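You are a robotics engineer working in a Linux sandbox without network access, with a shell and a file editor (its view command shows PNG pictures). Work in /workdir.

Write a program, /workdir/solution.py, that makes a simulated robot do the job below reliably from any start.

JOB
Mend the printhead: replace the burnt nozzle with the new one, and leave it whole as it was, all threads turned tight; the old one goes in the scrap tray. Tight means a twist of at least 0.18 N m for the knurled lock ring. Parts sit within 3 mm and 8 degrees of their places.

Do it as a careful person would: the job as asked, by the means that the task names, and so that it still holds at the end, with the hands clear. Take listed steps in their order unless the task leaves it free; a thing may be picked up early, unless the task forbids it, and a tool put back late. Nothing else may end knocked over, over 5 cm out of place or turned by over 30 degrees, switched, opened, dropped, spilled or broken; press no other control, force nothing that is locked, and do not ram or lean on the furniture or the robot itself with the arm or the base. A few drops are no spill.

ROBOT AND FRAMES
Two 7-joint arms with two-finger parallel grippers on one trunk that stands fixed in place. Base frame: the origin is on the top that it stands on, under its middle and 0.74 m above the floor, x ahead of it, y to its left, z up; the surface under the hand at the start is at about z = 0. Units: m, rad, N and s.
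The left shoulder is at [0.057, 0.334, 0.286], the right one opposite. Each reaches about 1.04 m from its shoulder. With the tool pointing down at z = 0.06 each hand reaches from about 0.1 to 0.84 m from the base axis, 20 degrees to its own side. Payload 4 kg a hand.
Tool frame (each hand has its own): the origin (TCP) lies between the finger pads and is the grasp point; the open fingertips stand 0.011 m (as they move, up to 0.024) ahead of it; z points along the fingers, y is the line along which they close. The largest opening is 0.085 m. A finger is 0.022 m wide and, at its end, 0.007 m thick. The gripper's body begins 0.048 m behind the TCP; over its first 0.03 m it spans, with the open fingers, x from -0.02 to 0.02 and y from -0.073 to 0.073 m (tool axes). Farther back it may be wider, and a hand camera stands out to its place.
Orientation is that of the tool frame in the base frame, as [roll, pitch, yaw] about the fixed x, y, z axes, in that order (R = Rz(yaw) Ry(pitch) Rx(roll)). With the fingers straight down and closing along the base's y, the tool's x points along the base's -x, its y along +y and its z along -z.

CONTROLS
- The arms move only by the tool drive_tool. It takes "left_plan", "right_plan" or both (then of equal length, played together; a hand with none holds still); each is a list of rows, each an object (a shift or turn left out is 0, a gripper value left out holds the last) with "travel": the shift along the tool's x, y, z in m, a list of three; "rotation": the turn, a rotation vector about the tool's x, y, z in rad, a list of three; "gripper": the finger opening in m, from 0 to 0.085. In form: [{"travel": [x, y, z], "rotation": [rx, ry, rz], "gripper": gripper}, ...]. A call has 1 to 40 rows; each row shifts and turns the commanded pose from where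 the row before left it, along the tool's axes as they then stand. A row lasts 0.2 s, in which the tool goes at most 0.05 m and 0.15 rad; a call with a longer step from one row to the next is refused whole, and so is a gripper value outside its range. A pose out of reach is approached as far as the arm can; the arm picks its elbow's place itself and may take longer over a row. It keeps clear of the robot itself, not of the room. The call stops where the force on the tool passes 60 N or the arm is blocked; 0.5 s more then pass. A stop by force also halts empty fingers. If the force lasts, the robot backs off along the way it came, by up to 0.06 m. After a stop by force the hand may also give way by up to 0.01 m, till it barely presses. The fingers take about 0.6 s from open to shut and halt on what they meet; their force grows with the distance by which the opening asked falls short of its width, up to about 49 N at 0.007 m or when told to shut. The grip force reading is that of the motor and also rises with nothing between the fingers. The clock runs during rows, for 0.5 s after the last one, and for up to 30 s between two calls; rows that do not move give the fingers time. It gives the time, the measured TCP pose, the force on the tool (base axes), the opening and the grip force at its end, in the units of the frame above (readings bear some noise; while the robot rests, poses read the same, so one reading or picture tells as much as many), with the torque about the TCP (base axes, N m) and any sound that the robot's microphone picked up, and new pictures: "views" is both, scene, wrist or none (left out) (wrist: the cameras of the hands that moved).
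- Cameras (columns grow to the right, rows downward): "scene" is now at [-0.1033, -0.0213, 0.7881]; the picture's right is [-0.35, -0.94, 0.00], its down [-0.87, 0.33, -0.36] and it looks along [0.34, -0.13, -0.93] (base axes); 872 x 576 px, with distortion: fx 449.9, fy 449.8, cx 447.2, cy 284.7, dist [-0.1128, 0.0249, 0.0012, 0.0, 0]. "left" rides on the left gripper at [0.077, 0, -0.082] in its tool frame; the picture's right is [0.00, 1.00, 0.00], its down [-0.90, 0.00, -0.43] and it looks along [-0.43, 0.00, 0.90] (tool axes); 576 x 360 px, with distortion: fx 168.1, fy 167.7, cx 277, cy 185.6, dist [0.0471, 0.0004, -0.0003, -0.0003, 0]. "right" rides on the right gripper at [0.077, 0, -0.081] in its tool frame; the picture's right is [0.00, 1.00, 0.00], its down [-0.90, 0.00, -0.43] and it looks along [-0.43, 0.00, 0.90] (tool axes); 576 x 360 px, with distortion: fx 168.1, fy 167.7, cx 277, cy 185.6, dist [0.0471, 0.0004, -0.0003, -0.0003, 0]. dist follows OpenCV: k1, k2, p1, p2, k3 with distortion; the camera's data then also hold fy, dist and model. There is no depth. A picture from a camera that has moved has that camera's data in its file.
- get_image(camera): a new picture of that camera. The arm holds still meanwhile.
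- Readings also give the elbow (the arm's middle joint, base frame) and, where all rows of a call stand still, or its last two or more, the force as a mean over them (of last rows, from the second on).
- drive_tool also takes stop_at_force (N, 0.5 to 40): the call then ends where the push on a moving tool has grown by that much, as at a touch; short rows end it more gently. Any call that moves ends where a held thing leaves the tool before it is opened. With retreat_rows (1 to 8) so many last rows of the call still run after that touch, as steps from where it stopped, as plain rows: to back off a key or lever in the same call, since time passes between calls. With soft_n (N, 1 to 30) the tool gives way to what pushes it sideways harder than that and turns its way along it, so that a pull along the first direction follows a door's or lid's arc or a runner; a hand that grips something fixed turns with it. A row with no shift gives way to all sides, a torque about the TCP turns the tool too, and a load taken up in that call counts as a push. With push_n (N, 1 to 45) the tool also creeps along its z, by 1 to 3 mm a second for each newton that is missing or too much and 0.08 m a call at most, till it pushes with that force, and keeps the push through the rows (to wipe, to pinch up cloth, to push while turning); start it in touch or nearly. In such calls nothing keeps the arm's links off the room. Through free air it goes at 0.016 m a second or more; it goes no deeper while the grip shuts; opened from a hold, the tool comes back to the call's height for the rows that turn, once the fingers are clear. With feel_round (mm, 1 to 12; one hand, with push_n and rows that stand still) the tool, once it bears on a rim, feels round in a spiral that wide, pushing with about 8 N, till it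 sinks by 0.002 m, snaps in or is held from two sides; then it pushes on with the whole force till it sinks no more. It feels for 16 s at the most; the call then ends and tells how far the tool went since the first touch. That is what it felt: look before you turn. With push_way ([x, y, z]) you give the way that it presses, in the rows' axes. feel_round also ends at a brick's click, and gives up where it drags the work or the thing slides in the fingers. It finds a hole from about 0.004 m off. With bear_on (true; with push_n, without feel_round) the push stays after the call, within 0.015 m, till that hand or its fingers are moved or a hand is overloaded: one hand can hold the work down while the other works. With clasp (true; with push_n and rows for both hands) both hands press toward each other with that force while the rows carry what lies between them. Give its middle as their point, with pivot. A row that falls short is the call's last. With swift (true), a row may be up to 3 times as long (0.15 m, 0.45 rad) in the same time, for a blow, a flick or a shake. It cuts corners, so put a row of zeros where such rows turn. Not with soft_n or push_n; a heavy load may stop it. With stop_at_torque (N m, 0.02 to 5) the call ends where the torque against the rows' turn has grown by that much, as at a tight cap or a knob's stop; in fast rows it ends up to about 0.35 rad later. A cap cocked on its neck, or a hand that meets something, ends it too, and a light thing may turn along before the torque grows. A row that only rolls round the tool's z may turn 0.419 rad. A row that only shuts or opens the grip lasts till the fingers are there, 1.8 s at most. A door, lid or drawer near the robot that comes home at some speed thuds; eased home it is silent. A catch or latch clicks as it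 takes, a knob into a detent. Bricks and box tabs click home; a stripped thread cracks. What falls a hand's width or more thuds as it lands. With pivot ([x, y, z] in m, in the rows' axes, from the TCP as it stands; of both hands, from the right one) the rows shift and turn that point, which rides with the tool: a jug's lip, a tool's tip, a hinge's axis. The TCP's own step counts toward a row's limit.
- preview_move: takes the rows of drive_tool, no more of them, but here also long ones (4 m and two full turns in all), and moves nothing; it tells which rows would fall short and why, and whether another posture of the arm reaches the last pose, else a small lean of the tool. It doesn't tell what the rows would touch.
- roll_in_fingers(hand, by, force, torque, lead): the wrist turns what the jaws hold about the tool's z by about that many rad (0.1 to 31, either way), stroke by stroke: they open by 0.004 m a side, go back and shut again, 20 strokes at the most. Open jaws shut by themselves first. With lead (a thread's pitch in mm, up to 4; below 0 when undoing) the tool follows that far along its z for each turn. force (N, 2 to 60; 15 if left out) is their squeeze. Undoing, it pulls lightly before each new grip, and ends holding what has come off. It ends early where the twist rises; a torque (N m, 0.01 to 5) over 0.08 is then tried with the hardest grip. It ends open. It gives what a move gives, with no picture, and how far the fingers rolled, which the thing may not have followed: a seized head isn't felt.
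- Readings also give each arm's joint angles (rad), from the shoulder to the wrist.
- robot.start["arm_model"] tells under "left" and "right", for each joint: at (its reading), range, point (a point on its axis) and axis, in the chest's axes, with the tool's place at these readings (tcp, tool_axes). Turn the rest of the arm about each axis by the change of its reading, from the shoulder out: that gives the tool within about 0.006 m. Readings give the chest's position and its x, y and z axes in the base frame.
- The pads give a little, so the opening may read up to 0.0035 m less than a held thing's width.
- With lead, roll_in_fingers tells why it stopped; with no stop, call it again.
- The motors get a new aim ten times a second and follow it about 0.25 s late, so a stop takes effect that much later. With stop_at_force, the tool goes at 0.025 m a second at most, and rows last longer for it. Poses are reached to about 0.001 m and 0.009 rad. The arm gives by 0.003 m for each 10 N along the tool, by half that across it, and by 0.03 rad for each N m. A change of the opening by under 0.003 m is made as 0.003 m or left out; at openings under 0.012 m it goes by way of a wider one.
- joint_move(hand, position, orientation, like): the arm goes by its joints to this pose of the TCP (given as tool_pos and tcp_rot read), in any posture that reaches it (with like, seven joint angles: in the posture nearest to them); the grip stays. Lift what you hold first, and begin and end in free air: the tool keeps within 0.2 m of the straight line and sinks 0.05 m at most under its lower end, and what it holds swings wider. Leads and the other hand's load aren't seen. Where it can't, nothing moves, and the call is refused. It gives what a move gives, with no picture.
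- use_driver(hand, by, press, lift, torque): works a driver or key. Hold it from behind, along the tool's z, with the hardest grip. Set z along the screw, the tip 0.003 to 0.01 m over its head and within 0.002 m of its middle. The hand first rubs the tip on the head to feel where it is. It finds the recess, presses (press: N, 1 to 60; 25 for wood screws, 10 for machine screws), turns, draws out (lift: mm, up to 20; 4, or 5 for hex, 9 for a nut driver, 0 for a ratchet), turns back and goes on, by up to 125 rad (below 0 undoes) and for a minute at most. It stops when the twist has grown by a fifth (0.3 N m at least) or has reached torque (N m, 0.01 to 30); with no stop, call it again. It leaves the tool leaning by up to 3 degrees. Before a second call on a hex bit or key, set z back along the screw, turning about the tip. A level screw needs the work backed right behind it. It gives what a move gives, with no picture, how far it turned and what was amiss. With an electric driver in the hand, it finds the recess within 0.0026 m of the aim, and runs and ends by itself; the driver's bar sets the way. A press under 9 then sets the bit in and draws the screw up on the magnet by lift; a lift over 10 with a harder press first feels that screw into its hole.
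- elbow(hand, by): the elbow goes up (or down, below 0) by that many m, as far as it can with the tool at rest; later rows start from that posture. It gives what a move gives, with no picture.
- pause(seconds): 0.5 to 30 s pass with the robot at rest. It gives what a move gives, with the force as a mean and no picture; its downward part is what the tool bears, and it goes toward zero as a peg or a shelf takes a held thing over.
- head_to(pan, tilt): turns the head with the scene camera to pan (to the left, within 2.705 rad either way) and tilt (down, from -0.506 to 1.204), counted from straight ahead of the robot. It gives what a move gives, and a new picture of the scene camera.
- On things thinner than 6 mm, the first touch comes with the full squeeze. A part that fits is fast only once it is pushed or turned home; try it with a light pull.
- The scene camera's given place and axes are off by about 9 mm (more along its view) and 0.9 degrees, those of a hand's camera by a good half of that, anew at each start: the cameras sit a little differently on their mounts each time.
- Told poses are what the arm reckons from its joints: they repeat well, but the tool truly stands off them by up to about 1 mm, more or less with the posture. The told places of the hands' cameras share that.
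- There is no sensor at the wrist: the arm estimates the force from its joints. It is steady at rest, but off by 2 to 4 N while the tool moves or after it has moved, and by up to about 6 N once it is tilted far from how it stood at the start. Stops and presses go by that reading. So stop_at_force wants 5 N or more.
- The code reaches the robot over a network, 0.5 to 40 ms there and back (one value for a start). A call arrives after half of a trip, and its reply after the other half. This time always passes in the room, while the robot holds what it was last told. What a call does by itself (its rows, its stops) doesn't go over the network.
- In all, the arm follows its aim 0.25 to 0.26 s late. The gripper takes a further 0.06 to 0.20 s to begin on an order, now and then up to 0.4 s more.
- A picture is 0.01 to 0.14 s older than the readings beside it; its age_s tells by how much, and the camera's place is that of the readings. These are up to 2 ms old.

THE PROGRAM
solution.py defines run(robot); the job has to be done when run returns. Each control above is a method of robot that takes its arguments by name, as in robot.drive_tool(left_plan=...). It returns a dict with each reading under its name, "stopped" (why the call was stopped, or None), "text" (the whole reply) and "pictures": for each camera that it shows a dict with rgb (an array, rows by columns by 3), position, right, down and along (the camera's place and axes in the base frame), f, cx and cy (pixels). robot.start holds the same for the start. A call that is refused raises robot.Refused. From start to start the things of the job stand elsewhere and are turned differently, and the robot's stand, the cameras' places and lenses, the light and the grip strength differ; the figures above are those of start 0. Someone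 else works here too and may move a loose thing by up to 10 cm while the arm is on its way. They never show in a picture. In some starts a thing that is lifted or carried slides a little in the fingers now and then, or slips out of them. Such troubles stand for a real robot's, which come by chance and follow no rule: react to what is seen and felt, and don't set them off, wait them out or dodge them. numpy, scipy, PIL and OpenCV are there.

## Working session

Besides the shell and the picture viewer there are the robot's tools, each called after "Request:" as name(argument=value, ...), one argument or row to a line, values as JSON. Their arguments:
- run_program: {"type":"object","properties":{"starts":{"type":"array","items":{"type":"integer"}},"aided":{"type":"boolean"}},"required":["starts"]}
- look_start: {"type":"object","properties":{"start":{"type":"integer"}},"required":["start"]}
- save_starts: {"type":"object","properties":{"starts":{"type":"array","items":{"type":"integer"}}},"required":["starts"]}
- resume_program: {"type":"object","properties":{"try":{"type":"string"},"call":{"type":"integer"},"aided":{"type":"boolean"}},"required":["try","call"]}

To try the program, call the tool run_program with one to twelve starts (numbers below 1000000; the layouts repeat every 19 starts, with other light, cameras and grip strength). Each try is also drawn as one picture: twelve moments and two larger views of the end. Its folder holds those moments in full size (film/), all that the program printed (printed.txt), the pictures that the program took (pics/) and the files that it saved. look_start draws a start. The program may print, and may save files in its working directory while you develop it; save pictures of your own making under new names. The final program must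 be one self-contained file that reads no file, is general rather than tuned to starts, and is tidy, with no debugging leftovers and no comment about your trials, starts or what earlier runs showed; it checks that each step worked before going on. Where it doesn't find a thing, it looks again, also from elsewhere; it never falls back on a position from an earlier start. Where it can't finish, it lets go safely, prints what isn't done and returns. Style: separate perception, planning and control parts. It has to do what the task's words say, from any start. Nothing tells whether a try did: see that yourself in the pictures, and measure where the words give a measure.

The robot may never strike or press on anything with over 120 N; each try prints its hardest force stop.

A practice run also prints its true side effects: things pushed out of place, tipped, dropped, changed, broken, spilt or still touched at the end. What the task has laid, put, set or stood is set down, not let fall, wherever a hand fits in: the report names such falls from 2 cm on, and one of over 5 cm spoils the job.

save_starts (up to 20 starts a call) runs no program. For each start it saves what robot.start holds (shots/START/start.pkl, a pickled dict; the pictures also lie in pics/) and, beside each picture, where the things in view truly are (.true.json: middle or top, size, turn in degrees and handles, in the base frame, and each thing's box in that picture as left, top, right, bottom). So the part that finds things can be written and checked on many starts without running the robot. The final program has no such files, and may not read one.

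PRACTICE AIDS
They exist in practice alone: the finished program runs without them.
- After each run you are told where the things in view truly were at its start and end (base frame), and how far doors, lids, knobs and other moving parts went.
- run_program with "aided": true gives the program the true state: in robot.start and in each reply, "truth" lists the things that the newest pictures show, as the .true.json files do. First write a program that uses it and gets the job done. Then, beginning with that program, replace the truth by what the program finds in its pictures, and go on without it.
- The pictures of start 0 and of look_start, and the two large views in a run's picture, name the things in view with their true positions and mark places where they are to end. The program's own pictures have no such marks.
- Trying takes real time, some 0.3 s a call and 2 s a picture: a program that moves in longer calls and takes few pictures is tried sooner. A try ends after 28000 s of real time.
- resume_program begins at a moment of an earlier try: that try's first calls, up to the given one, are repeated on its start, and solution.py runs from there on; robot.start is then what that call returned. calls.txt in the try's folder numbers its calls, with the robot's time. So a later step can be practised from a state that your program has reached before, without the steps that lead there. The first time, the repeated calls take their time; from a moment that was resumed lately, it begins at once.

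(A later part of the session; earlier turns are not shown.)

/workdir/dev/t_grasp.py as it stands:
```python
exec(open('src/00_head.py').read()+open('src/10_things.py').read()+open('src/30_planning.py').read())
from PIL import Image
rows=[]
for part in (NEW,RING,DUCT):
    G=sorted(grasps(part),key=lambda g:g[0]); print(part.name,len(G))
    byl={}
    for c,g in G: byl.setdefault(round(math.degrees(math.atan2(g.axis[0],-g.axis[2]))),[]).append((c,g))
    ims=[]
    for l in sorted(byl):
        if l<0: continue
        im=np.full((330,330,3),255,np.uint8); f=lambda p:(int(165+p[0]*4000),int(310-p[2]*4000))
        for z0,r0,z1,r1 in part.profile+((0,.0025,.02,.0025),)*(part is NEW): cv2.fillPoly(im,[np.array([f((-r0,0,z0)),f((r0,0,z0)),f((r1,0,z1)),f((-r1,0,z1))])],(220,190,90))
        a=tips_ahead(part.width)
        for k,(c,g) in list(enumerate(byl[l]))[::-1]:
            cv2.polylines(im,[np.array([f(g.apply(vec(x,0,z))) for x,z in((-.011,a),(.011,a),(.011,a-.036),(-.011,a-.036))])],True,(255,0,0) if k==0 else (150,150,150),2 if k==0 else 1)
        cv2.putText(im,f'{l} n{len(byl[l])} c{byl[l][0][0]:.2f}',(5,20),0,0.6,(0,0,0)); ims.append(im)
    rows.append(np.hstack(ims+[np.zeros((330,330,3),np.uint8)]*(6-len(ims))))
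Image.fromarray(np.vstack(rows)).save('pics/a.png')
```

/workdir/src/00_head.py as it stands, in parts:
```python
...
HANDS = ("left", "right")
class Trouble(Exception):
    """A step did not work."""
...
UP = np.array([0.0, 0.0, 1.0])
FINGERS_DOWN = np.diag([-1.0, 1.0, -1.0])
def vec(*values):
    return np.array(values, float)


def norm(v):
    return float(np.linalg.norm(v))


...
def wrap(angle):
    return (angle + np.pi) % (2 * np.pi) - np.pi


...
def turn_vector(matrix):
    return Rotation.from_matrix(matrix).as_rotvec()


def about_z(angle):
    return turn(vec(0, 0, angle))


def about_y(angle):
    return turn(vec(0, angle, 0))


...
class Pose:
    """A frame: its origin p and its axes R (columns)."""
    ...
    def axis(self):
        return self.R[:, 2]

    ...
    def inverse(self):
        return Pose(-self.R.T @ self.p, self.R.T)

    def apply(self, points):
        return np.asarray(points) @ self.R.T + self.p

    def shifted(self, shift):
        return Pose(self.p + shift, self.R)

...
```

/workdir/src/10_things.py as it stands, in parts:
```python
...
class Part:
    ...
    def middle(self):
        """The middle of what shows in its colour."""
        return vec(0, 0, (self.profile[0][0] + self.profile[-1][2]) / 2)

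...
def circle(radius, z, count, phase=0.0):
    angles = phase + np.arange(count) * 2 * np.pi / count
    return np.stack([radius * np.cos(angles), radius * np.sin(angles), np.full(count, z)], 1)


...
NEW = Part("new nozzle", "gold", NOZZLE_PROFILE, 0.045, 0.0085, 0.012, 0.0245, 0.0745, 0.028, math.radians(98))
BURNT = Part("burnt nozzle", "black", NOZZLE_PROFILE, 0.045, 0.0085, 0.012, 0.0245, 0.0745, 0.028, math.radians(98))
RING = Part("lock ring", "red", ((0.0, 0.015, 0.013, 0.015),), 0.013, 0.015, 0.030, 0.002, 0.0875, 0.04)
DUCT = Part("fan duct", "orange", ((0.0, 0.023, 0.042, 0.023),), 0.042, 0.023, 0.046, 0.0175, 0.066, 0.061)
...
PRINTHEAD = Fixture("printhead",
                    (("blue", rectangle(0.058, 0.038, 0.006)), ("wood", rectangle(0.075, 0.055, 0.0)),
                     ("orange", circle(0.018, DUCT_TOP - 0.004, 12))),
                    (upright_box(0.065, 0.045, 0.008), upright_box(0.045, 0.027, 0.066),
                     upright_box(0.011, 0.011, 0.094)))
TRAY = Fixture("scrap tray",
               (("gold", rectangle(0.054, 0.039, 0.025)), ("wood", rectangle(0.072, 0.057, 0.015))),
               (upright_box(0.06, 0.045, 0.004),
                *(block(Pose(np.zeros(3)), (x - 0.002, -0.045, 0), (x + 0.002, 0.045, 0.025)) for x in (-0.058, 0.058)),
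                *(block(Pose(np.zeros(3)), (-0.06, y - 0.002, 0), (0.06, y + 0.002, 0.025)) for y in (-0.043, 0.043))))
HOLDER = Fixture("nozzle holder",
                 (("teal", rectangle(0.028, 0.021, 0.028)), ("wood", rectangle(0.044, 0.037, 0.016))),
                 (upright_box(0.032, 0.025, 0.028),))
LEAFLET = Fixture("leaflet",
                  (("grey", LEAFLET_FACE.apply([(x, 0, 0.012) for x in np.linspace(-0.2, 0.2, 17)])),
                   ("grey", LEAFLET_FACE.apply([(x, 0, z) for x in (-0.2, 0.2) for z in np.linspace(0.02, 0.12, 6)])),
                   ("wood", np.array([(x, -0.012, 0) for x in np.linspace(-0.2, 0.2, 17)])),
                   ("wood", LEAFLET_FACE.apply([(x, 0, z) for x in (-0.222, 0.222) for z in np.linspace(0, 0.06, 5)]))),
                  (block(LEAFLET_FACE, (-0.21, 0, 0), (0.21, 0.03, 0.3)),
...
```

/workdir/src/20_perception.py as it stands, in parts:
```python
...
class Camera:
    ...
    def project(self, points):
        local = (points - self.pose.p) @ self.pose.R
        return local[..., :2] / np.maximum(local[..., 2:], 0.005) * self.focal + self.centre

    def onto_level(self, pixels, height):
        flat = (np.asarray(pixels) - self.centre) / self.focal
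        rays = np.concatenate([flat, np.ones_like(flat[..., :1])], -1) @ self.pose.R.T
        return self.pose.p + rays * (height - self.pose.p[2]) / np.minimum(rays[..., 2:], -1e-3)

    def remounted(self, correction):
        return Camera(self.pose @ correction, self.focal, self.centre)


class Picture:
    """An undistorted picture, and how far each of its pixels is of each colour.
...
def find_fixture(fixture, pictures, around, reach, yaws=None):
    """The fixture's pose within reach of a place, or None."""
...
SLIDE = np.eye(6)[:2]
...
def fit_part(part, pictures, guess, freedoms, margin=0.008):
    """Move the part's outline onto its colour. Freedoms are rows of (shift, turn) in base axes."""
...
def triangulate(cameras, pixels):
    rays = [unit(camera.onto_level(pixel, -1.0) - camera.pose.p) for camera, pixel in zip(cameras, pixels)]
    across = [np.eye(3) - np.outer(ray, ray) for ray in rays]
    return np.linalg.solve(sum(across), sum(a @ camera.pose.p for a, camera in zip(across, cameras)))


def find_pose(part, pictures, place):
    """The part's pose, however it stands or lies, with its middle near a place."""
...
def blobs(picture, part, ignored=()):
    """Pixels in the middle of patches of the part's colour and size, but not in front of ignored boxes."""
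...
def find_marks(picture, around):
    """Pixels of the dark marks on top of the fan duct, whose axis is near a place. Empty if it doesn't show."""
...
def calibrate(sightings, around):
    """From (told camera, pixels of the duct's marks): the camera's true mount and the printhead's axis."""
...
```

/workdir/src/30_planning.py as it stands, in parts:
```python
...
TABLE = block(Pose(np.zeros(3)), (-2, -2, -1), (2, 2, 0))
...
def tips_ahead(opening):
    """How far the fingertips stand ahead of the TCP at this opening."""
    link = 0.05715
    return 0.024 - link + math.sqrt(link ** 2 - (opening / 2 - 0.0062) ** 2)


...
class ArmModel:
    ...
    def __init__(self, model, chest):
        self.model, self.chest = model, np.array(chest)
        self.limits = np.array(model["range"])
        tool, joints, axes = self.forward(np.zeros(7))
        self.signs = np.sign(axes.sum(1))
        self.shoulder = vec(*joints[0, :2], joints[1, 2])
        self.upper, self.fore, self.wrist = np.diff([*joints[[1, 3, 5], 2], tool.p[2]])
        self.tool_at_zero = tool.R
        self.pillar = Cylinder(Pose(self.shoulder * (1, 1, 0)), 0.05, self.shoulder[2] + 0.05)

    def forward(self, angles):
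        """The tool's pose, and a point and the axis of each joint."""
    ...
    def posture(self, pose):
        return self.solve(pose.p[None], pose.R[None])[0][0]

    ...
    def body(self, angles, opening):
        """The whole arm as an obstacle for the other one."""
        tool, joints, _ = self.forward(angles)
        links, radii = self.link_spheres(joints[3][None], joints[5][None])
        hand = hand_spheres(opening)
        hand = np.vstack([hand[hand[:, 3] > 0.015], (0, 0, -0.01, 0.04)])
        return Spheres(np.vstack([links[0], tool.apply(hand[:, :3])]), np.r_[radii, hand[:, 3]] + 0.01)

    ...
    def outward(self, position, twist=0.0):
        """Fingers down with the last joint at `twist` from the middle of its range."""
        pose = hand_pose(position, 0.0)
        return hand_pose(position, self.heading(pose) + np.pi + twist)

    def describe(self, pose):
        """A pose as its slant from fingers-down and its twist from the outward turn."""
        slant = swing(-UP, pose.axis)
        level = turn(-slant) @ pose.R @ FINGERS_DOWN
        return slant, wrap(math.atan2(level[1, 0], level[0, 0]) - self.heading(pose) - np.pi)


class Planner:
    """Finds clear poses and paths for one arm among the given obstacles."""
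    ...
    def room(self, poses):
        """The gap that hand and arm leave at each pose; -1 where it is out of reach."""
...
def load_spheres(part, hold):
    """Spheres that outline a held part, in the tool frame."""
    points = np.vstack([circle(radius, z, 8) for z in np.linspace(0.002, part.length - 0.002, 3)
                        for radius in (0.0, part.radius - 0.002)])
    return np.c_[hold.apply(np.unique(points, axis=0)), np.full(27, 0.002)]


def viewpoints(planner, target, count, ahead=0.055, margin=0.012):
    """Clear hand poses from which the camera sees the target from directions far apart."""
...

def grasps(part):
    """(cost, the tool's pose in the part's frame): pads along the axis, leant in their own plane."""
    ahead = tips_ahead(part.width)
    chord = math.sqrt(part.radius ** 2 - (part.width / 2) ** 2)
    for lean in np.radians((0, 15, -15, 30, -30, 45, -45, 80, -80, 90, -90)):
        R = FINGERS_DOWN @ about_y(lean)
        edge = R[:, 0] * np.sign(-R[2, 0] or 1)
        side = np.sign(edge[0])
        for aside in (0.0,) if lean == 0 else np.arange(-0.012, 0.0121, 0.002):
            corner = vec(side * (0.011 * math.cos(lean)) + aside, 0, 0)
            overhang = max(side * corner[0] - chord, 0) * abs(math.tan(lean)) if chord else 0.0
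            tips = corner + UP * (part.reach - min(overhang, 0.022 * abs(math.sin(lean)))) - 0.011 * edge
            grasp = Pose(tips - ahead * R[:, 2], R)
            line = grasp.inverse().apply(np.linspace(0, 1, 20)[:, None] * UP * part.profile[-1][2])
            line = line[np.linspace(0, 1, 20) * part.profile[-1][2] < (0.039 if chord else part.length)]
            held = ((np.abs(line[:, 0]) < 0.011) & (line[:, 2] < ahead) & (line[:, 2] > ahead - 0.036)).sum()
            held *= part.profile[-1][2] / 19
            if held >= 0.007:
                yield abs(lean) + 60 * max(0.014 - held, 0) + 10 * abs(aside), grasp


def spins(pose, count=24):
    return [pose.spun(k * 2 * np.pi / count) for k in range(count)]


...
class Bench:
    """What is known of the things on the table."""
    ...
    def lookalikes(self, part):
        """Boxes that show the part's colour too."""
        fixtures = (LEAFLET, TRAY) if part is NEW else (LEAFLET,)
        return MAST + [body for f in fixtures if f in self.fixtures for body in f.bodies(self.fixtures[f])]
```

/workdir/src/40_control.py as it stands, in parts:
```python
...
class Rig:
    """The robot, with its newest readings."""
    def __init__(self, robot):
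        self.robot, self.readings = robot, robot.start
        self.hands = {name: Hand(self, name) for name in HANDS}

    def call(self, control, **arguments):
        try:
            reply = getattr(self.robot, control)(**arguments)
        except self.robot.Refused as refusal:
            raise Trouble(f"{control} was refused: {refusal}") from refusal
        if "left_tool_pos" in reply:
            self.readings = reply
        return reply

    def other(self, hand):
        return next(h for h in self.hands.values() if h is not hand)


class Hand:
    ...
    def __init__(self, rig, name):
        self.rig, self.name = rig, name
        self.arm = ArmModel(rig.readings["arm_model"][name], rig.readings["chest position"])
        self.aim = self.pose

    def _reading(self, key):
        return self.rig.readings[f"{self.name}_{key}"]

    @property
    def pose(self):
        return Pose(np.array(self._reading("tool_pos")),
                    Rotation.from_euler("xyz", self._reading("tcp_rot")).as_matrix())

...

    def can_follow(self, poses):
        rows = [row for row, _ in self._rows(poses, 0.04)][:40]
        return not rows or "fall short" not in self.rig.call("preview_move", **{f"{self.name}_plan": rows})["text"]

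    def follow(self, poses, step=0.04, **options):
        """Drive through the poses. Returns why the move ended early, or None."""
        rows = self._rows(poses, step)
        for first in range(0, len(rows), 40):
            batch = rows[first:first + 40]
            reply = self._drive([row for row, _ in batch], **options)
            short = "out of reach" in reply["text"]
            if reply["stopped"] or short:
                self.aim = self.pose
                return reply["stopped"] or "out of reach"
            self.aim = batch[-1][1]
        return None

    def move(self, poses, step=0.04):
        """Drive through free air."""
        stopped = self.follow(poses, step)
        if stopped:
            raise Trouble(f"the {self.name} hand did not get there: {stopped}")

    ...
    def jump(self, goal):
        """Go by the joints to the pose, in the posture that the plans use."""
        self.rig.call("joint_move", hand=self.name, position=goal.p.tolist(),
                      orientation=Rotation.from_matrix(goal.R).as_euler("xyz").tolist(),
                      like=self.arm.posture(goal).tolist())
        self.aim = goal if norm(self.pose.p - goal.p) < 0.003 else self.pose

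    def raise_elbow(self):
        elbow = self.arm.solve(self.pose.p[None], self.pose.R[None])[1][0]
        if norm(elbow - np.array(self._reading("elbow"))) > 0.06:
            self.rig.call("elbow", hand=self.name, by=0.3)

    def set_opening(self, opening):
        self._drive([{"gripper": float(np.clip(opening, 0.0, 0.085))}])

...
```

View /workdir/pics/a.png

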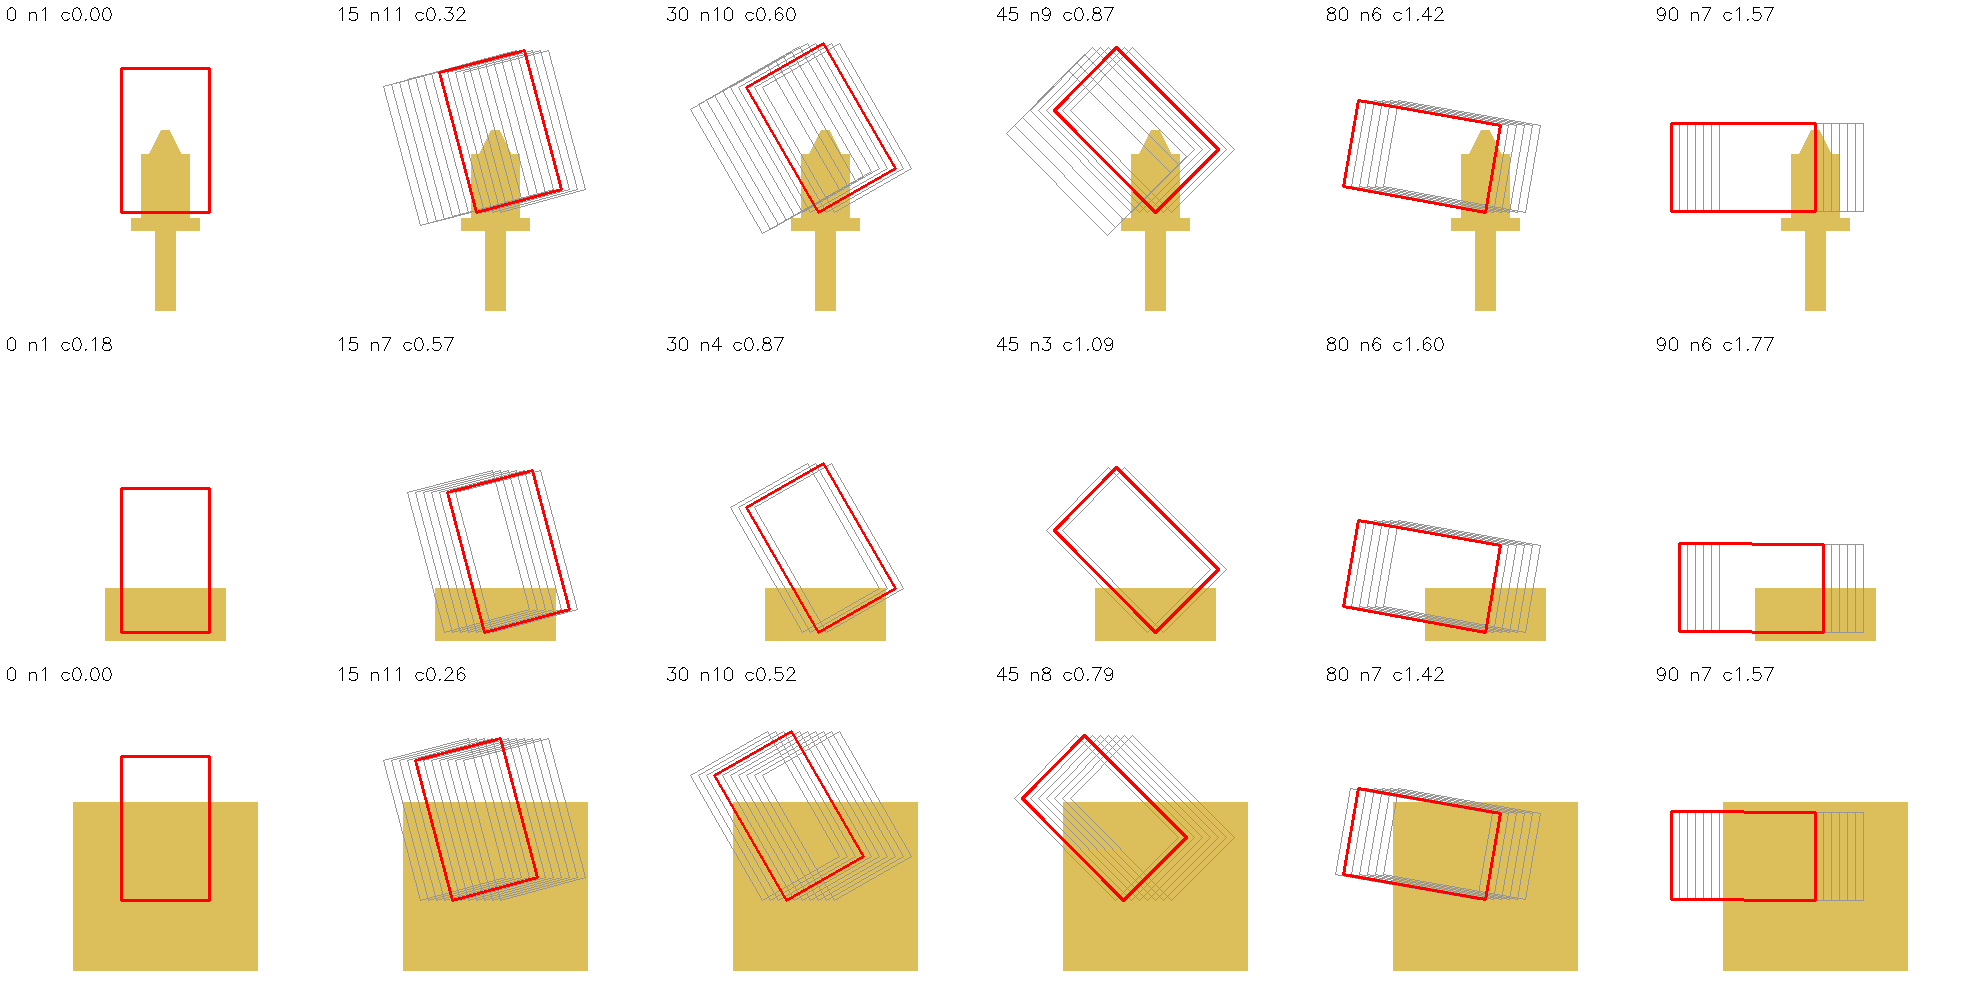

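```bash
cd /workdir && python3 - <<'EOF'
s=open('src/30_planning.py').read()
a=s.index('def grasps(part):'); b=s.index('def spins(')
s=s[:a]+'''def grasps(part):
    """(cost, the tool's pose in the part's frame): the pads lie along the axis and lean in their own plane."""
    ahead = tips_ahead(part.width)
    pad = np.array([(x, 0, ahead - back) for x in np.linspace(-0.011, 0.011, 23) for back in np.linspace(0, 0.036, 37)])
    flange = math.sqrt(part.radius ** 2 - (part.width / 2) ** 2) or part.radius
    low, high = next((z0, z1) for z0, r0, z1, _ in part.profile if 2 * r0 == part.width)
    gripped = np.arange(low, high, 0.0005)[:, None] * UP
    for lean in np.radians((0, 15, -15, 30, -30, 45, -45, 80, -80, 90, -90)):
        R = FINGERS_DOWN @ about_y(lean)
        for aside in np.arange(-0.010, 0.0101, 0.002) if lean else (0.0,):
            grasp = Pose(vec(aside, 0, 0) - (ahead - 0.008) * R[:, 2], R)
            points = grasp.apply(pad)
            grasp = grasp.shifted(UP * (part.reach - points[np.abs(points[:, 0]) <= flange, 2].min()))
            x, _, z = grasp.inverse().apply(gripped).T
            contact = 0.0005 * np.sum((np.abs(x) < 0.0095) & (z < ahead - 0.0015))
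            if contact >= 0.005:
                yield abs(lean) + 60 * max(0.012 - contact, 0) + 10 * abs(aside), grasp


'''+s[b:]
open('src/30_planning.py','w').write(s)

s=open('src/40_control.py').read()
s=s.replace('''        self.robot, self.readings = robot, robot.start
''','''        self.robot, self.readings = robot, robot.start
        self.sounds = []
''')
s=s.replace('''            self.readings = reply
        return reply
''','''            self.readings = reply
        self.sounds += [line for line in reply["text"].splitlines() if line.startswith("heard")]
        return reply

    def look(self, pan):
        return Picture(self.call("head_to", pan=pan, tilt=1.2)["pictures"]["scene"])
''')
s=s.replace('''        self.aim = self.pose

    def _reading''','''        self.aim = self.pose
        self.mount = Pose(np.zeros(3))

    def look(self):
        picture = Picture(self.rig.call("get_image", camera=self.name)["pictures"][self.name])
        picture.camera = picture.camera.remounted(self.mount)
        return picture

    def _reading''')
a=s.index('    def can_follow'); b=s.index('    def follow')
s=s[:a]+s[b:]
open('src/40_control.py','w').write(s.rstrip('\n')+'\n\n\n')
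EOF
python3 dev/t_grasp.py
cat > src/50_handling.py <<'EOF'
# ============================================================================
# Handling: finding, taking and placing parts
# ============================================================================


@dataclass
class Load:
    """A part in a hand, with its pose in the tool frame."""
    hand: Hand
    part: Part
    hold: Pose

    @property
    def pose(self):
        return self.hand.pose @ self.hold

    def tool_for(self, pose):
        return pose @ self.hold.inverse()

    @property
    def held(self):
        return abs(self.hand.opening - self.part.width) < 0.0035


class Handler:
    """Puts perception, planning and control together."""

    def __init__(self, robot):
        self.rig, self.bench = Rig(robot), Bench()
        self.hands = list(self.rig.hands.values())
        self.axes = {}          # the printhead's axis, as each hand reckons it
        self.load = None

    # ---- Moving about ----

    def planner(self, hand, opening=None, but=None, load=None, table=True):
        other = self.rig.other(hand)
        obstacles = [TABLE] * table + self.bench.obstacles(but) + [other.arm.body(self.rest_angles(other), 0.085)]
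        return Planner(hand.arm, obstacles, hand.opening if opening is None else opening, load)

    @staticmethod
    def rest_angles(hand):
        return hand.arm.posture(hand.arm.rest)

    def travel(self, hand, goal, margin=0.015):
        if goal is not hand.arm.rest:
            self.park(self.rig.other(hand))
        carried = self.load and self.load.hand is hand
        spheres = load_spheres(self.load.part, self.load.hold) if carried else None
        path = self.planner(hand, load=spheres).path(hand.aim, goal, margin)
        if path is None:
            raise Trouble(f"there is no clear way for the {hand.name} hand")
        hand.move(path)
        hand.raise_elbow()

    def park(self, hand):
        if norm(hand.pose.p - hand.arm.rest.p) > 0.01:
            self.travel(hand, hand.arm.rest)

    def seat(self, part, hand):
        return Pose(self.axes[hand] + UP * part.seat)

    # ---- Looking ----

    def overviews(self):
        """Pictures of the table: from the head, then from the hands."""
        for hand in self.hands:
            self.park(hand)
        for pan in (0.0, 0.7, -0.7):
            yield self.rig.look(pan)
        for hand in self.hands:
            for x, y, twist in itertools.product((0.3,), (0.25, 0.0, -0.15), (-1.5, 1.5)):
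                pose = hand.arm.outward(vec(x, y * np.sign(hand.arm.shoulder[1]), 0.31), twist)
                if self.planner(hand).room([pose])[0] > 0.02:
                    self.travel(hand, pose)
                    yield hand.look()

    def survey(self):
        """Find the printhead and what stands round it, and calibrate the hands' cameras on it."""
        for hand in self.hands:
            hand.jump(hand.arm.rest)
            hand.set_opening(0.06)
        fixtures, lit = self.bench.fixtures, False
        for picture in self.overviews():
            lit |= picture.lit
            if not lit:
                raise Trouble("the cameras show nothing")
            head = fixtures.get(PRINTHEAD) or find_fixture(PRINTHEAD, [picture], vec(0.35, 0, 0), 0.35)
            if head:
                fixtures[PRINTHEAD] = head
                self.note_fixtures([picture])
            if all(fixture in fixtures for fixture in (PRINTHEAD, TRAY, LEAFLET)):
                break
        for fixture in (PRINTHEAD, TRAY):
            if fixture not in fixtures:
                raise Trouble(f"the {fixture.name} was not found")
        self.bench.parts[DUCT] = self.bench.seat(DUCT)
        pictures = [picture for hand in self.hands for picture in self.calibrate_camera(hand)]
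        fixtures[PRINTHEAD] = Pose(np.mean(list(self.axes.values()), 0), fixtures[PRINTHEAD].R)
        self.bench.parts.update({part: self.bench.seat(part) for part in (DUCT, RING, BURNT)})
        self.note_fixtures(pictures)

    def note_fixtures(self, pictures, which=(TRAY, HOLDER, LEAFLET)):
        """Bring the places of the loose fixtures up to date."""
        fixtures = self.bench.fixtures
        for fixture in which:
            known = fixtures.get(fixture)
            yaws = np.linspace(-2.5, -0.64, 26) if fixture is LEAFLET else None
            around, reach = (known.p, 0.12) if known else (fixtures[PRINTHEAD].p, 0.4)
            fixtures.update({fixture: pose for pose in [find_fixture(fixture, pictures, around, reach, yaws)] if pose})

    def calibrate_camera(self, hand):
        """Look at the duct's marks from all round. That gives the camera's mount and the printhead's axis."""
        duct = self.bench.parts[DUCT]
        high = viewpoints(self.planner(hand), duct.apply(UP * DUCT.length), 1, ahead=0.11, margin=0.04)
        if not high:
            raise Trouble(f"the {hand.name} hand can't get over the printhead")
        self.travel(hand, high[0], margin=0.04)
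        pictures = [hand.look()]
        head = find_fixture(PRINTHEAD, pictures, duct.p, 0.05)
        if not head:
            raise Trouble(f"the {hand.name} camera doesn't show the printhead")
        self.bench.fixtures[PRINTHEAD] = head
        self.bench.parts[DUCT] = duct = self.bench.seat(DUCT)
        self.note_fixtures(pictures, [LEAFLET])
        for pose in viewpoints(self.planner(hand), duct.apply(UP * DUCT.length), 4, ahead=0.05):
            self.travel(hand, pose)
            pictures.append(hand.look())
        marks = [(p.camera, find_marks(p, fit_part(DUCT, [p], duct, SLIDE, 0.02).pose.p)) for p in pictures]
        marks = [(camera, pixels) for camera, pixels in marks if len(pixels)]
        if len(marks) < 3:
            raise Trouble(f"the {hand.name} camera doesn't show the fan duct's marks")
        hand.mount, self.axes[hand], error = calibrate(marks, duct.p)
        log('CALIB', hand.name, len(marks), np.round(hand.mount.p * 1000, 1), np.round(turn_vector(hand.mount.R) * 1000, 1), 'axis', np.round(self.axes[hand] * 1000, 1), 'err', round(error * 1000, 2))  #DBG
        if error > 0.001:
            raise Trouble(f"the {hand.name} camera's pictures don't agree with one another")
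        for picture in pictures:
            picture.camera = picture.camera.remounted(hand.mount)
        return pictures

    def locate(self, part):
        """The part's pose: it is looked for where it was last, then wherever its colour shows."""
        known = self.bench.parts.get(part)
        pose = known and self.inspect(part, known.apply(part.middle))
        if not pose:
            self.bench.parts.pop(part, None)
            pose = next(filter(None, (self.inspect(part, place) for place in self.likely_places(part))), None)
        if not pose:
            raise Trouble(f"the {part.name} was not found")
        self.bench.parts[part] = pose
        debug_pose(part, pose)  #DBG
        return pose

    def likely_places(self, part):
        tried = []
        for picture in self.overviews():
            for pixel in blobs(picture, part, self.bench.lookalikes(part))[:6]:
                place = picture.camera.onto_level(pixel, part.middle[2])
                if norm(place - self.bench.fixtures[PRINTHEAD].p) < 0.5 and all(norm(place - t) > 0.03 for t in tried):
                    tried.append(place)
                    yield place

    def inspect(self, part, place, hops=2):
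        """Look at a place from several sides. Returns the part's pose if it is there or nearby."""
        options = [(hand, viewpoints(self.planner(hand, 0.06, but=part), place, 3, 0.035 + part.length / 2))
                   for hand in self.hands]
        hand, views = max(options, key=lambda option: sum(1.5 - pose.axis[2] * 1.0 for pose in option[1])
                          - 0.3 * norm(option[0].pose.p - place))
        if len(views) < 2:
            return None
        cameras, pixels, pictures = [], [], []
        for view in sorted(views, key=lambda pose: abs(hand.arm.describe(pose)[1] - hand.arm.describe(hand.aim)[1])):
            self.travel(hand, view)
            if abs(hand.opening - 0.06) > 0.004:
                hand.set_opening(0.06)
            pictures.append(hand.look())
            camera = pictures[-1].camera
            seen = [(norm(camera.onto_level(pixel, place[2]) - place), pixel)
                    for pixel in blobs(pictures[-1], part, self.bench.lookalikes(part))]
            away, pixel = min(seen, key=lambda entry: entry[0], default=(np.inf, None))
            if 0.035 < away < 0.2 and not cameras and hops:
                return self.inspect(part, camera.onto_level(pixel, part.middle[2]), hops - 1)
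            if away < 0.07:
                cameras.append(camera)
                pixels.append(pixel)
        if len(cameras) < 2:
            return None
        self.note_fixtures(pictures, [f for f in (TRAY, HOLDER) if f in self.bench.fixtures
                                      and norm(self.bench.fixtures[f].p - place) < 0.15])
        sighting = find_pose(part, pictures, triangulate(cameras, pixels))
        return sighting.pose if sighting.agreement > 0.55 else None


EOF
python3 - <<'EOF'
s=open('/workdir/src/30_planning.py').read()
s=s.replace('''self.shoulder[2] + 0.05)
''','''self.shoulder[2] + 0.05)
        self.rest = self.outward(self.shoulder + vec(0.32, 0.06 * np.sign(self.shoulder[1]), 0.04))
''')
open('/workdir/src/30_planning.py','w').write(s)
EOF
cat > dev/dbg.py <<'EOF'
import pickle as _pk, traceback as _tb
_LOG=open('log.txt','w')
_S={'n':0,'pics':0,'truth':{},'rig':None,'handler':None}
def log(*a):
    print(*a,file=_LOG,flush=True)
def _short(v):
    return ' '.join(f'{x:.4f}' for x in v)
_NAMES={'new nozzle':'new nozzle','burnt nozzle':'burnt nozzle','lock ring':'knurled lock ring','fan duct':'fan duct'}
def _truth(r):
    for t in r.get('truth') or []:
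        if 'centre' in t: _S['truth'][t['name']]=dict(t,n=_S['n'])
def debug_pose(part,pose,tag='LOCATED'):
    t=_S['truth'].get(_NAMES[part.name]); c=pose.apply(UP*part.length/2)
    log(tag,part.name,_short(c),'tilt',round(math.degrees(pose.tilt),1),'head',round(math.degrees(math.atan2(pose.axis[1],pose.axis[0]))),
        *(('| true',t['centre'],t['tilt'],t['yaw'],'age',_S['n']-t['n'],'err',np.round((c-t['centre'])*1000,1)) if t else ()))
_orig_call=Rig.call
def _call(rig, control, **kw):
    r=_orig_call(rig,control,**kw); _S['n']+=1; _truth(r)
    for cam,d in (r.get('pictures') or {}).items():
        d=dict(d); d['reading']={k:v for k,v in rig.readings.items() if k not in('pictures','truth')}; d['truth']=r.get('truth'); d['cam']=cam
        if cam in rig.hands: d['mount']=(rig.hands[cam].mount.p,rig.hands[cam].mount.R)
        where=[f.name for f in _tb.extract_stack() if f.name not in('_call','look','<listcomp>','<genexpr>','call')][-1]
        ld=_S['handler'] and _S['handler'].load
        if ld: d['hold']=(ld.part.name,ld.hold.p,ld.hold.R)
        d['rgb']=cv2.imencode('.png',d['rgb'])[1].tobytes()
        _pk.dump(d,open(f"{_S['n']:03d}_{where}.pkl",'wb'))
    if control in ('get_image',): log(f"  #{_S['n']} picture {kw['camera']} {where}"); return r
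    extra=[l for l in r['text'].split('\n') if not l.startswith(('left_','right_','chest','head','time','left joints','right joints'))]
    h=kw.get('hand') or ('left' if 'left_plan' in kw else 'right' if 'right_plan' in kw else None)
    opts={k:(np.round(v,3).tolist() if not isinstance(v,(str,bool)) else v) for k,v in kw.items() if not k.endswith('_plan') and k not in('hand','like','orientation','position')}
    if h and h+'_tool_pos' in r:
        ld=_S['handler'] and _S['handler'].load; held=''
        t=ld and _S['truth'].get(_NAMES[ld.part.name])
        if t and t['n']==_S['n']:
            tool=ld.hand.pose; held=f"HOLDERR {np.round((tool.inverse().apply(t['centre'])-ld.hold.apply(UP*ld.part.length/2))*1000,1)} tilt {t['tilt']}/{math.degrees(ld.pose.tilt):.0f}"
        log(f"  #{_S['n']} {r['time']} {control[:5]} {h[0]} n{len(kw.get(h+'_plan',[]))} {opts or ''} p {_short(r[h+'_tool_pos'])} r {r[h+'_tcp_rot']} F {r[h+'_contact_force']} w {r[h+'_grip_width']} g {r[h+'_grasp_force']} q7 {r[h+'_joint angles'][6]}",held, str([e.replace('the force on the tool changed by as much as was asked','TOUCH').split('; the commanded')[0] for e in extra])[:300] if extra else '')
    return r
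Rig.call=_call
_orig_init=Handler.__init__
def _init(self,robot):
    _truth(robot.start); _orig_init(self,robot); _S['handler']=self
Handler.__init__=_init
def debug_fixtures(bench):
    for f,n in ((TRAY,'scrap tray'),(HOLDER,'nozzle holder'),(LEAFLET,'printhead leaflet'),(PRINTHEAD,'fan duct')):
        q=bench.fixtures.get(f); t=_S['truth'].get(n)
        if q and t:
            c=np.array(t['centre'])
            if f is LEAFLET: c=c+about_z(math.radians(t['yaw']))@vec(0,-0.094,0)
            log('FIXTURE',n,np.round((q.p-c)[:2]*1000,1),round(math.degrees(wrap((math.atan2(q.R[1,0],q.R[0,0])-math.radians(t['yaw']))*2)/2)))
        else: log('FIXTURE',n,bool(q),bool(t))
EOF
cat > dev/x1.py <<'EOF'
def run(robot):
    try:
        h=Handler(robot); h.survey(); debug_fixtures(h.bench)
        h.locate(NEW); debug_fixtures(h.bench)
    except Exception as e:
        log(_tb.format_exc()); print('EXC',repr(e)[:150])
EOF
cat src/00_head.py src/10_things.py src/20_perception.py src/30_planning.py src/40_control.py src/50_handling.py dev/dbg.py dev/x1.py > solution.py && cd /tmp && python3 -c "exec(open('/workdir/solution.py').read())"
```

```text
new nozzle 93
lock ring 69
fan duct 97
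```

Request:
run_program(
  starts=[2,13,16,11],
  aided=true,
)

```text
start 2: the program ran to its end; ended at 93 s after 35 calls; force stops 0; side effects: none; picture: runs/012_start2/film.png
truly, at the start (base frame, m): new nozzle middle [0.141, 0.274, 0.029], turned -74.0 degrees; knurled lock ring middle [0.29, 0.065, 0.094], turned -90.0 degrees; fan duct middle [0.29, 0.065, 0.087], turned -90.0 degrees; burnt nozzle middle [0.29, 0.065, 0.097], turned -90.0 degrees; scrap tray top [0.29, -0.175, 0.004], turned -90.0 degrees; printhead leaflet middle [0.478, 0.139, 0.133], turned -98.0 degrees; scrap tray middle [0.29, -0.175, 0.013], turned -90.0 degrees; nozzle holder middle [0.165, 0.244, 0.014], turned -108.0 degrees
truly, at the end (base frame, m): new nozzle middle [0.141, 0.274, 0.029], turned -74.0 degrees; knurled lock ring middle [0.29, 0.065, 0.094], turned -90.0 degrees; fan duct middle [0.29, 0.065, 0.087], turned -90.0 degrees; burnt nozzle middle [0.29, 0.065, 0.097], turned -90.0 degrees; scrap tray top [0.29, -0.175, 0.004], turned -90.0 degrees; nozzle holder middle [0.165, 0.244, 0.014], turned -108.0 degrees; printhead leaflet middle [0.478, 0.139, 0.133], turned -98.0 degrees
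EXC Trouble('the right hand did not get there: out of reach')

start 13: the program ran to its end; ended at 118 s after 44 calls; force stops 0; side effects: none; picture: runs/012_start13/film.png
truly, at the start (base frame, m): new nozzle middle [0.28, -0.005, 0.008], turned 122.0 degrees; knurled lock ring middle [0.29, 0.115, 0.094], turned -90.0 degrees; fan duct middle [0.29, 0.115, 0.087], turned -90.0 degrees; burnt nozzle middle [0.29, 0.115, 0.097], turned -90.0 degrees; scrap tray top [0.29, -0.125, 0.004], turned -90.0 degrees; printhead leaflet middle [0.545, 0.154, 0.133], turned -77.0 degrees; scrap tray middle [0.29, -0.125, 0.013], turned -90.0 degrees; nozzle holder middle [0.27, 0.305, 0.014], turned -90.0 degrees
truly, at the end (base frame, m): new nozzle middle [0.28, -0.005, 0.008], turned 122.0 degrees; knurled lock ring middle [0.29, 0.115, 0.094], turned -90.0 degrees; fan duct middle [0.29, 0.115, 0.087], turned -90.0 degrees; burnt nozzle middle [0.29, 0.115, 0.097], turned -90.0 degrees; scrap tray top [0.29, -0.125, 0.004], turned -90.0 degrees; scrap tray middle [0.29, -0.125, 0.013], turned -90.0 degrees; nozzle holder middle [0.27, 0.305, 0.014], turned -90.0 degrees; printhead leaflet middle [0.545, 0.154, 0.133], turned -77.0 degrees

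start 16: the program ran to its end; ended at 110 s after 45 calls; force stops 0; side effects: none; picture: runs/012_start16/film.png
truly, at the start (base frame, m): new nozzle middle [0.214, 0.116, 0.031], turned 39.0 degrees; fan duct middle [0.34, -0.035, 0.087], turned -90.0 degrees; burnt nozzle middle [0.34, -0.035, 0.097], turned -90.0 degrees; scrap tray top [0.34, -0.275, 0.004], turned -90.0 degrees; nozzle holder middle [0.225, 0.082, 0.014], turned -65.0 degrees; printhead leaflet middle [0.583, -0.037, 0.133], turned -107.0 degrees; scrap tray middle [0.34, -0.275, 0.013], turned -90.0 degrees
truly, at the end (base frame, m): new nozzle middle [0.214, 0.116, 0.031], turned 39.0 degrees; fan duct middle [0.34, -0.035, 0.087], turned -90.0 degrees; burnt nozzle middle [0.34, -0.035, 0.097], turned -90.0 degrees; scrap tray top [0.34, -0.275, 0.004], turned -90.0 degrees; nozzle holder middle [0.225, 0.082, 0.014], turned -65.0 degrees; scrap tray middle [0.34, -0.275, 0.013], turned -90.0 degrees; printhead leaflet middle [0.583, -0.037, 0.133], turned -107.0 degrees

start 11: the program ran to its end; ended at 109 s after 45 calls; force stops 0; side effects: none; picture: runs/012_start11/film.png
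truly, at the start (base frame, m): new nozzle middle [0.075, 0.063, 0.023], turned -150.0 degrees; fan duct middle [0.19, -0.085, 0.087], turned -90.0 degrees; burnt nozzle middle [0.19, -0.085, 0.097], turned -90.0 degrees; scrap tray top [0.19, -0.325, 0.004], turned -90.0 degrees; printhead leaflet middle [0.482, -0.082, 0.133], turned -92.0 degrees; scrap tray middle [0.19, -0.325, 0.013], turned -90.0 degrees
truly, at the end (base frame, m): new nozzle middle [0.075, 0.063, 0.023], turned -150.0 degrees; fan duct middle [0.19, -0.085, 0.087], turned -90.0 degrees; burnt nozzle middle [0.19, -0.085, 0.097], turned -90.0 degrees; scrap tray top [0.19, -0.325, 0.004], turned -90.0 degrees; nozzle holder middle [0.17, 0.105, 0.014], turned -90.0 degrees; scrap tray middle [0.19, -0.325, 0.013], turned -90.0 degrees; printhead leaflet middle [0.482, -0.082, 0.133], turned -92.0 degrees
```

```bash
cd /workdir && grep -hE "CALIB|FIXTURE|LOCATED|pose " runs/012_*/log.txt | cut -c1-200; grep -E "^  #(2[6-9]|3[0-9]) " runs/012_start2/log.txt | cut -c1-260
```

```text
CALIB left 5 [-4.   1.8  5.4] [ 4.8 -0.3 -1.8] axis [188.5 -83.6   0. ] err 0.18
CALIB right 5 [0.5 2.3 9.3] [21.2  1.1 12.3] axis [189.5 -84.2   0. ] err 0.3
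FIXTURE scrap tray [-1.4 12.3] -1
FIXTURE nozzle holder [ 0.6 -7.1] 4
FIXTURE printhead leaflet [-0.8  6. ] -1
FIXTURE fan duct [-1.   1.1] 1
   pose new nozzle free [0.0739 0.0643 0.0321] 2.7 0.82 30.1 rest [0.0737 0.0644 0.0325] 0.81 31.6
LOCATED new nozzle 0.0737 0.0644 0.0225 tilt 0.0 head 0 | true [0.075, 0.063, 0.023] 0 -150.0 age 0 err [-1.3  1.4 -0.5]
FIXTURE scrap tray [-1.4 12.3] -1
FIXTURE nozzle holder [-3.9  0.9] 8
FIXTURE printhead leaflet [-0.8  6. ] -1
FIXTURE fan duct [-1.   1.1] 1
CALIB left 5 [-11.3   1.4  25.3] [  11.9   63.7 -122.5] axis [292.  113.9   0. ] err 0.27
CALIB right 5 [-6.5  0.7  8.7] [ 10.    6.7 -11.7] axis [289.9 114.4   0. ] err 0.23
FIXTURE scrap tray [ 5.7 14.7] -2
FIXTURE nozzle holder [ -5.7 -17.5] -12
FIXTURE printhead leaflet [0.  0.8] 2
FIXTURE fan duct [ 1.  -0.9] 0
   pose new nozzle free [ 0.2706 -0.0109  0.0064] 90.9 0.78 47.9 rest [ 0.2706 -0.0109  0.0071] 0.77 52.2
LOCATED new nozzle 0.2785 -0.0049 0.0085 tilt 98.0 head -143 | true [0.28, -0.005, 0.008] 98 122.0 age 0 err [-1.5  0.1  0.5]
FIXTURE scrap tray [18.4 10. ] 85
FIXTURE nozzle holder [ -5.7 -17.5] -12
FIXTURE printhead leaflet [0.  0.8] 2
FIXTURE fan duct [ 1.  -0.9] 0
CALIB left 5 [1.4 0.1 2.5] [-15.6   5.5   4.1] axis [339.8 -36.1   0. ] err 0.2
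CALIB right 5 [ 4.9  8.4 25.1] [50.6 -9.4 12.9] axis [339.8 -35.4   0. ] err 0.36
FIXTURE scrap tray [-1.  11.9] 0
FIXTURE nozzle holder [ 4.2 -6. ] -1
FIXTURE printhead leaflet [1.9 5.5] -2
FIXTURE fan duct [-0.2 -0.8] 0
   pose new nozzle free [0.2135 0.1144 0.0386] 1.6 0.87 20.5 rest [0.214  0.1145 0.0325] 0.7 91.9
LOCATED new nozzle 0.2135 0.1141 0.0287 tilt 1.6 head 79 | true [0.214, 0.116, 0.031] 0 39.0 age 0 err [-0.5 -1.9 -2.3]
FIXTURE scrap tray [-1.  11.9] 0
FIXTURE nozzle holder [-1.1 -2.4] 1
FIXTURE printhead leaflet [1.9 5.5] -2
FIXTURE fan duct [-0.2 -0.8] 0
CALIB left 5 [-4.1 10.  15.6] [64.   5.3  2.4] axis [291.6  66.2   0. ] err 0.56
CALIB right 5 [ 1.7  4.8 14. ] [ 1.8 -8.6 -0.2] axis [290.7  64.5   0. ] err 0.26
FIXTURE scrap tray [ 1.  14.3] -1
FIXTURE nozzle holder [ 11.1 -10. ] -11
FIXTURE printhead leaflet [ 0.2 -0.5] -1
FIXTURE fan duct [1.2 0.4] 0
    pose = next(filter(None, (self.inspect(part, place) for place in self.likely_places(part))), None)
    pose = next(filter(None, (self.inspect(part, place) for place in self.likely_places(part))), None)
  #26 66.7 elbow r n0 {'by': 0.3} p 0.2911 0.0612 0.1576 r [-3.141, -0.004, 1.565] F [0.8, 0.2, -1.4] w 0.0605 g 0.0 q7 0.438  ['right hand out of reach, approached as far as the arm can: row 1']
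  #27 picture right calibrate_camera
  #28 70.5 drive r n16  p 0.2868 0.0564 0.1577 r [3.138, 0.0, -3.138] F [-0.2, 0.3, -2.8] w 0.0605 g 0.1 q7 1.777  
  #29 71.5 elbow r n0 {'by': 0.3} p 0.2866 0.0565 0.1576 r [3.14, -0.002, -3.14] F [-0.3, 0.7, -1.8] w 0.0605 g 0.0 q7 1.854  ['right hand out of reach, approached as far as the arm can: row 1']
  #30 picture right calibrate_camera
  #31 81.1 drive r n35  p 0.3800 -0.3910 0.3266 r [-3.137, -0.002, -0.181] F [0.2, 0.9, -1.4] w 0.0605 g 0.1 q7 0.03  
  #33 90.4 drive r n38  p 0.1731 0.2797 0.0850 r [-3.009, 0.32, 0.414] F [1.3, 0.1, -3.0] w 0.0605 g 0.1 q7 -0.819  
  #34 picture right inspect
  #35 92.5 drive r n21  p 0.1590 0.2747 0.0859 r [-2.972, -0.017, 1.164] F [0.2, 0.5, -2.1] w 0.0605 g 0.0 q7 -0.25  ["right hand out of reach, approached as far as the arm can: row 8 (row 8: the arm would meet the robot's body; short by 0.002 m and 0.105 rad)
```

```bash
cd /workdir && cat > dev/off.py <<'EOF'
import sys,time,pickle,glob,os
os.chdir('/workdir')
def log(*a): print(*a)
exec(''.join(open(f'src/{n}.py').read() for n in ('00_head','10_things','20_perception','30_planning')))
from PIL import Image
def load(f,mount=True):
    d=pickle.load(open(f,'rb'))
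    if isinstance(d['rgb'],bytes): d['rgb']=cv2.imdecode(np.frombuffer(d['rgb'],np.uint8),1)
    p=Picture(d); p.data=d; p.file=f
    if mount and 'mount' in d: p.camera=p.camera.remounted(Pose(*d['mount']))
    K=np.array([[d['f'],0,d['cx']],[0,d['fy'],d['cy']],[0,0,1]]); p.rgb=cv2.undistort(d['rgb'],K,np.array(d['dist']))
    return p
def true(p,name):
    return next((t for t in p.data['truth'] or [] if t['name']==name and 'centre' in t),None)
def crop(p,point,half,scale,pts=(),lines=(),img=None,label=None):
    c=np.round(p.camera.project(point)).astype(int); a=cv2.copyMakeBorder(p.rgb if img is None else img,400,400,400,400,0)
    c=c.clip(-300,np.array(p.size)+300)
    a=cv2.resize(a[c[1]-half+400:c[1]+half+400,c[0]-half+400:c[0]+half+400],None,fx=scale,fy=scale,interpolation=cv2.INTER_CUBIC)
    f=lambda q:np.round(((np.asarray(q)-c+half+0.5)*scale-0.5)*16).astype(np.int32)
    for q in pts: cv2.circle(a,tuple(f(q).tolist()),24,(0,255,0),-1,cv2.LINE_AA,4)
    for l in lines: cv2.polylines(a,[f(cv2.convexHull(l.astype(np.float32))[:,0])],True,(0,255,255),1,cv2.LINE_AA,4)
    cv2.putText(a,label or '/'.join(p.file.split('/')[1:])[4:20],(3,12),0,0.42,(255,0,255),1)
    return a
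def sheet(ims,cols,out='a'):
    ims=ims+[np.zeros_like(ims[0])]*(-len(ims)%cols)
    Image.fromarray(np.vstack([np.hstack(ims[i:i+cols]) for i in range(0,len(ims),cols)])).save(f'pics/{out}.png')
EOF
cat > dev/t_cal.py <<'EOF'
exec(open('/workdir/dev/off.py').read())
ims=[]
for run in sorted(glob.glob(sys.argv[1])):
    P=[load(f,False) for f in sorted(glob.glob(run+'/*calibrate_camera.pkl'))]
    T=np.array(next(filter(None,(true(p,'fan duct') for p in P)))['centre'])*(1,1,0); duct=Pose(T+UP*DUCT.seat)
    for cam in HANDS:
        ps=[p for p in P if p.data['cam']==cam]
        marks=[(p.camera,find_marks(p,fit_part(DUCT,[p],duct,SLIDE,0.02).pose.p)) for p in ps]
        ims+=[crop(p,T+UP*DUCT_TOP,32,5,m[1]) for p,m in zip(ps,marks)]
        m,a,e=calibrate([m for m in marks if len(m[1])],duct.p)
        print(run,cam,np.round(m.p*1000,1),np.round(turn_vector(m.R)*1000,1),np.round((a-T)*1000,1),round(e*1000,2))
sheet(ims[:20],5)
EOF
python3 dev/t_cal.py 'runs/012_start1[36]'
```

```text
runs/012_start13 left [-11.3   1.4  25.2] [  11.9   63.6 -122.4] [ 2.  -1.1  0. ] 0.27
runs/012_start13 right [-6.5  0.7  8.7] [ 10.    6.8 -11.8] [-0.1 -0.6  0. ] 0.23
runs/012_start16 left [1.4 0.1 2.5] [-15.6   5.5   4.1] [-0.2 -1.1  0. ] 0.2
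runs/012_start16 right [ 4.9  8.8 26.1] [53.2 -9.5 12.8] [-0.3 -0.4  0. ] 0.36
```

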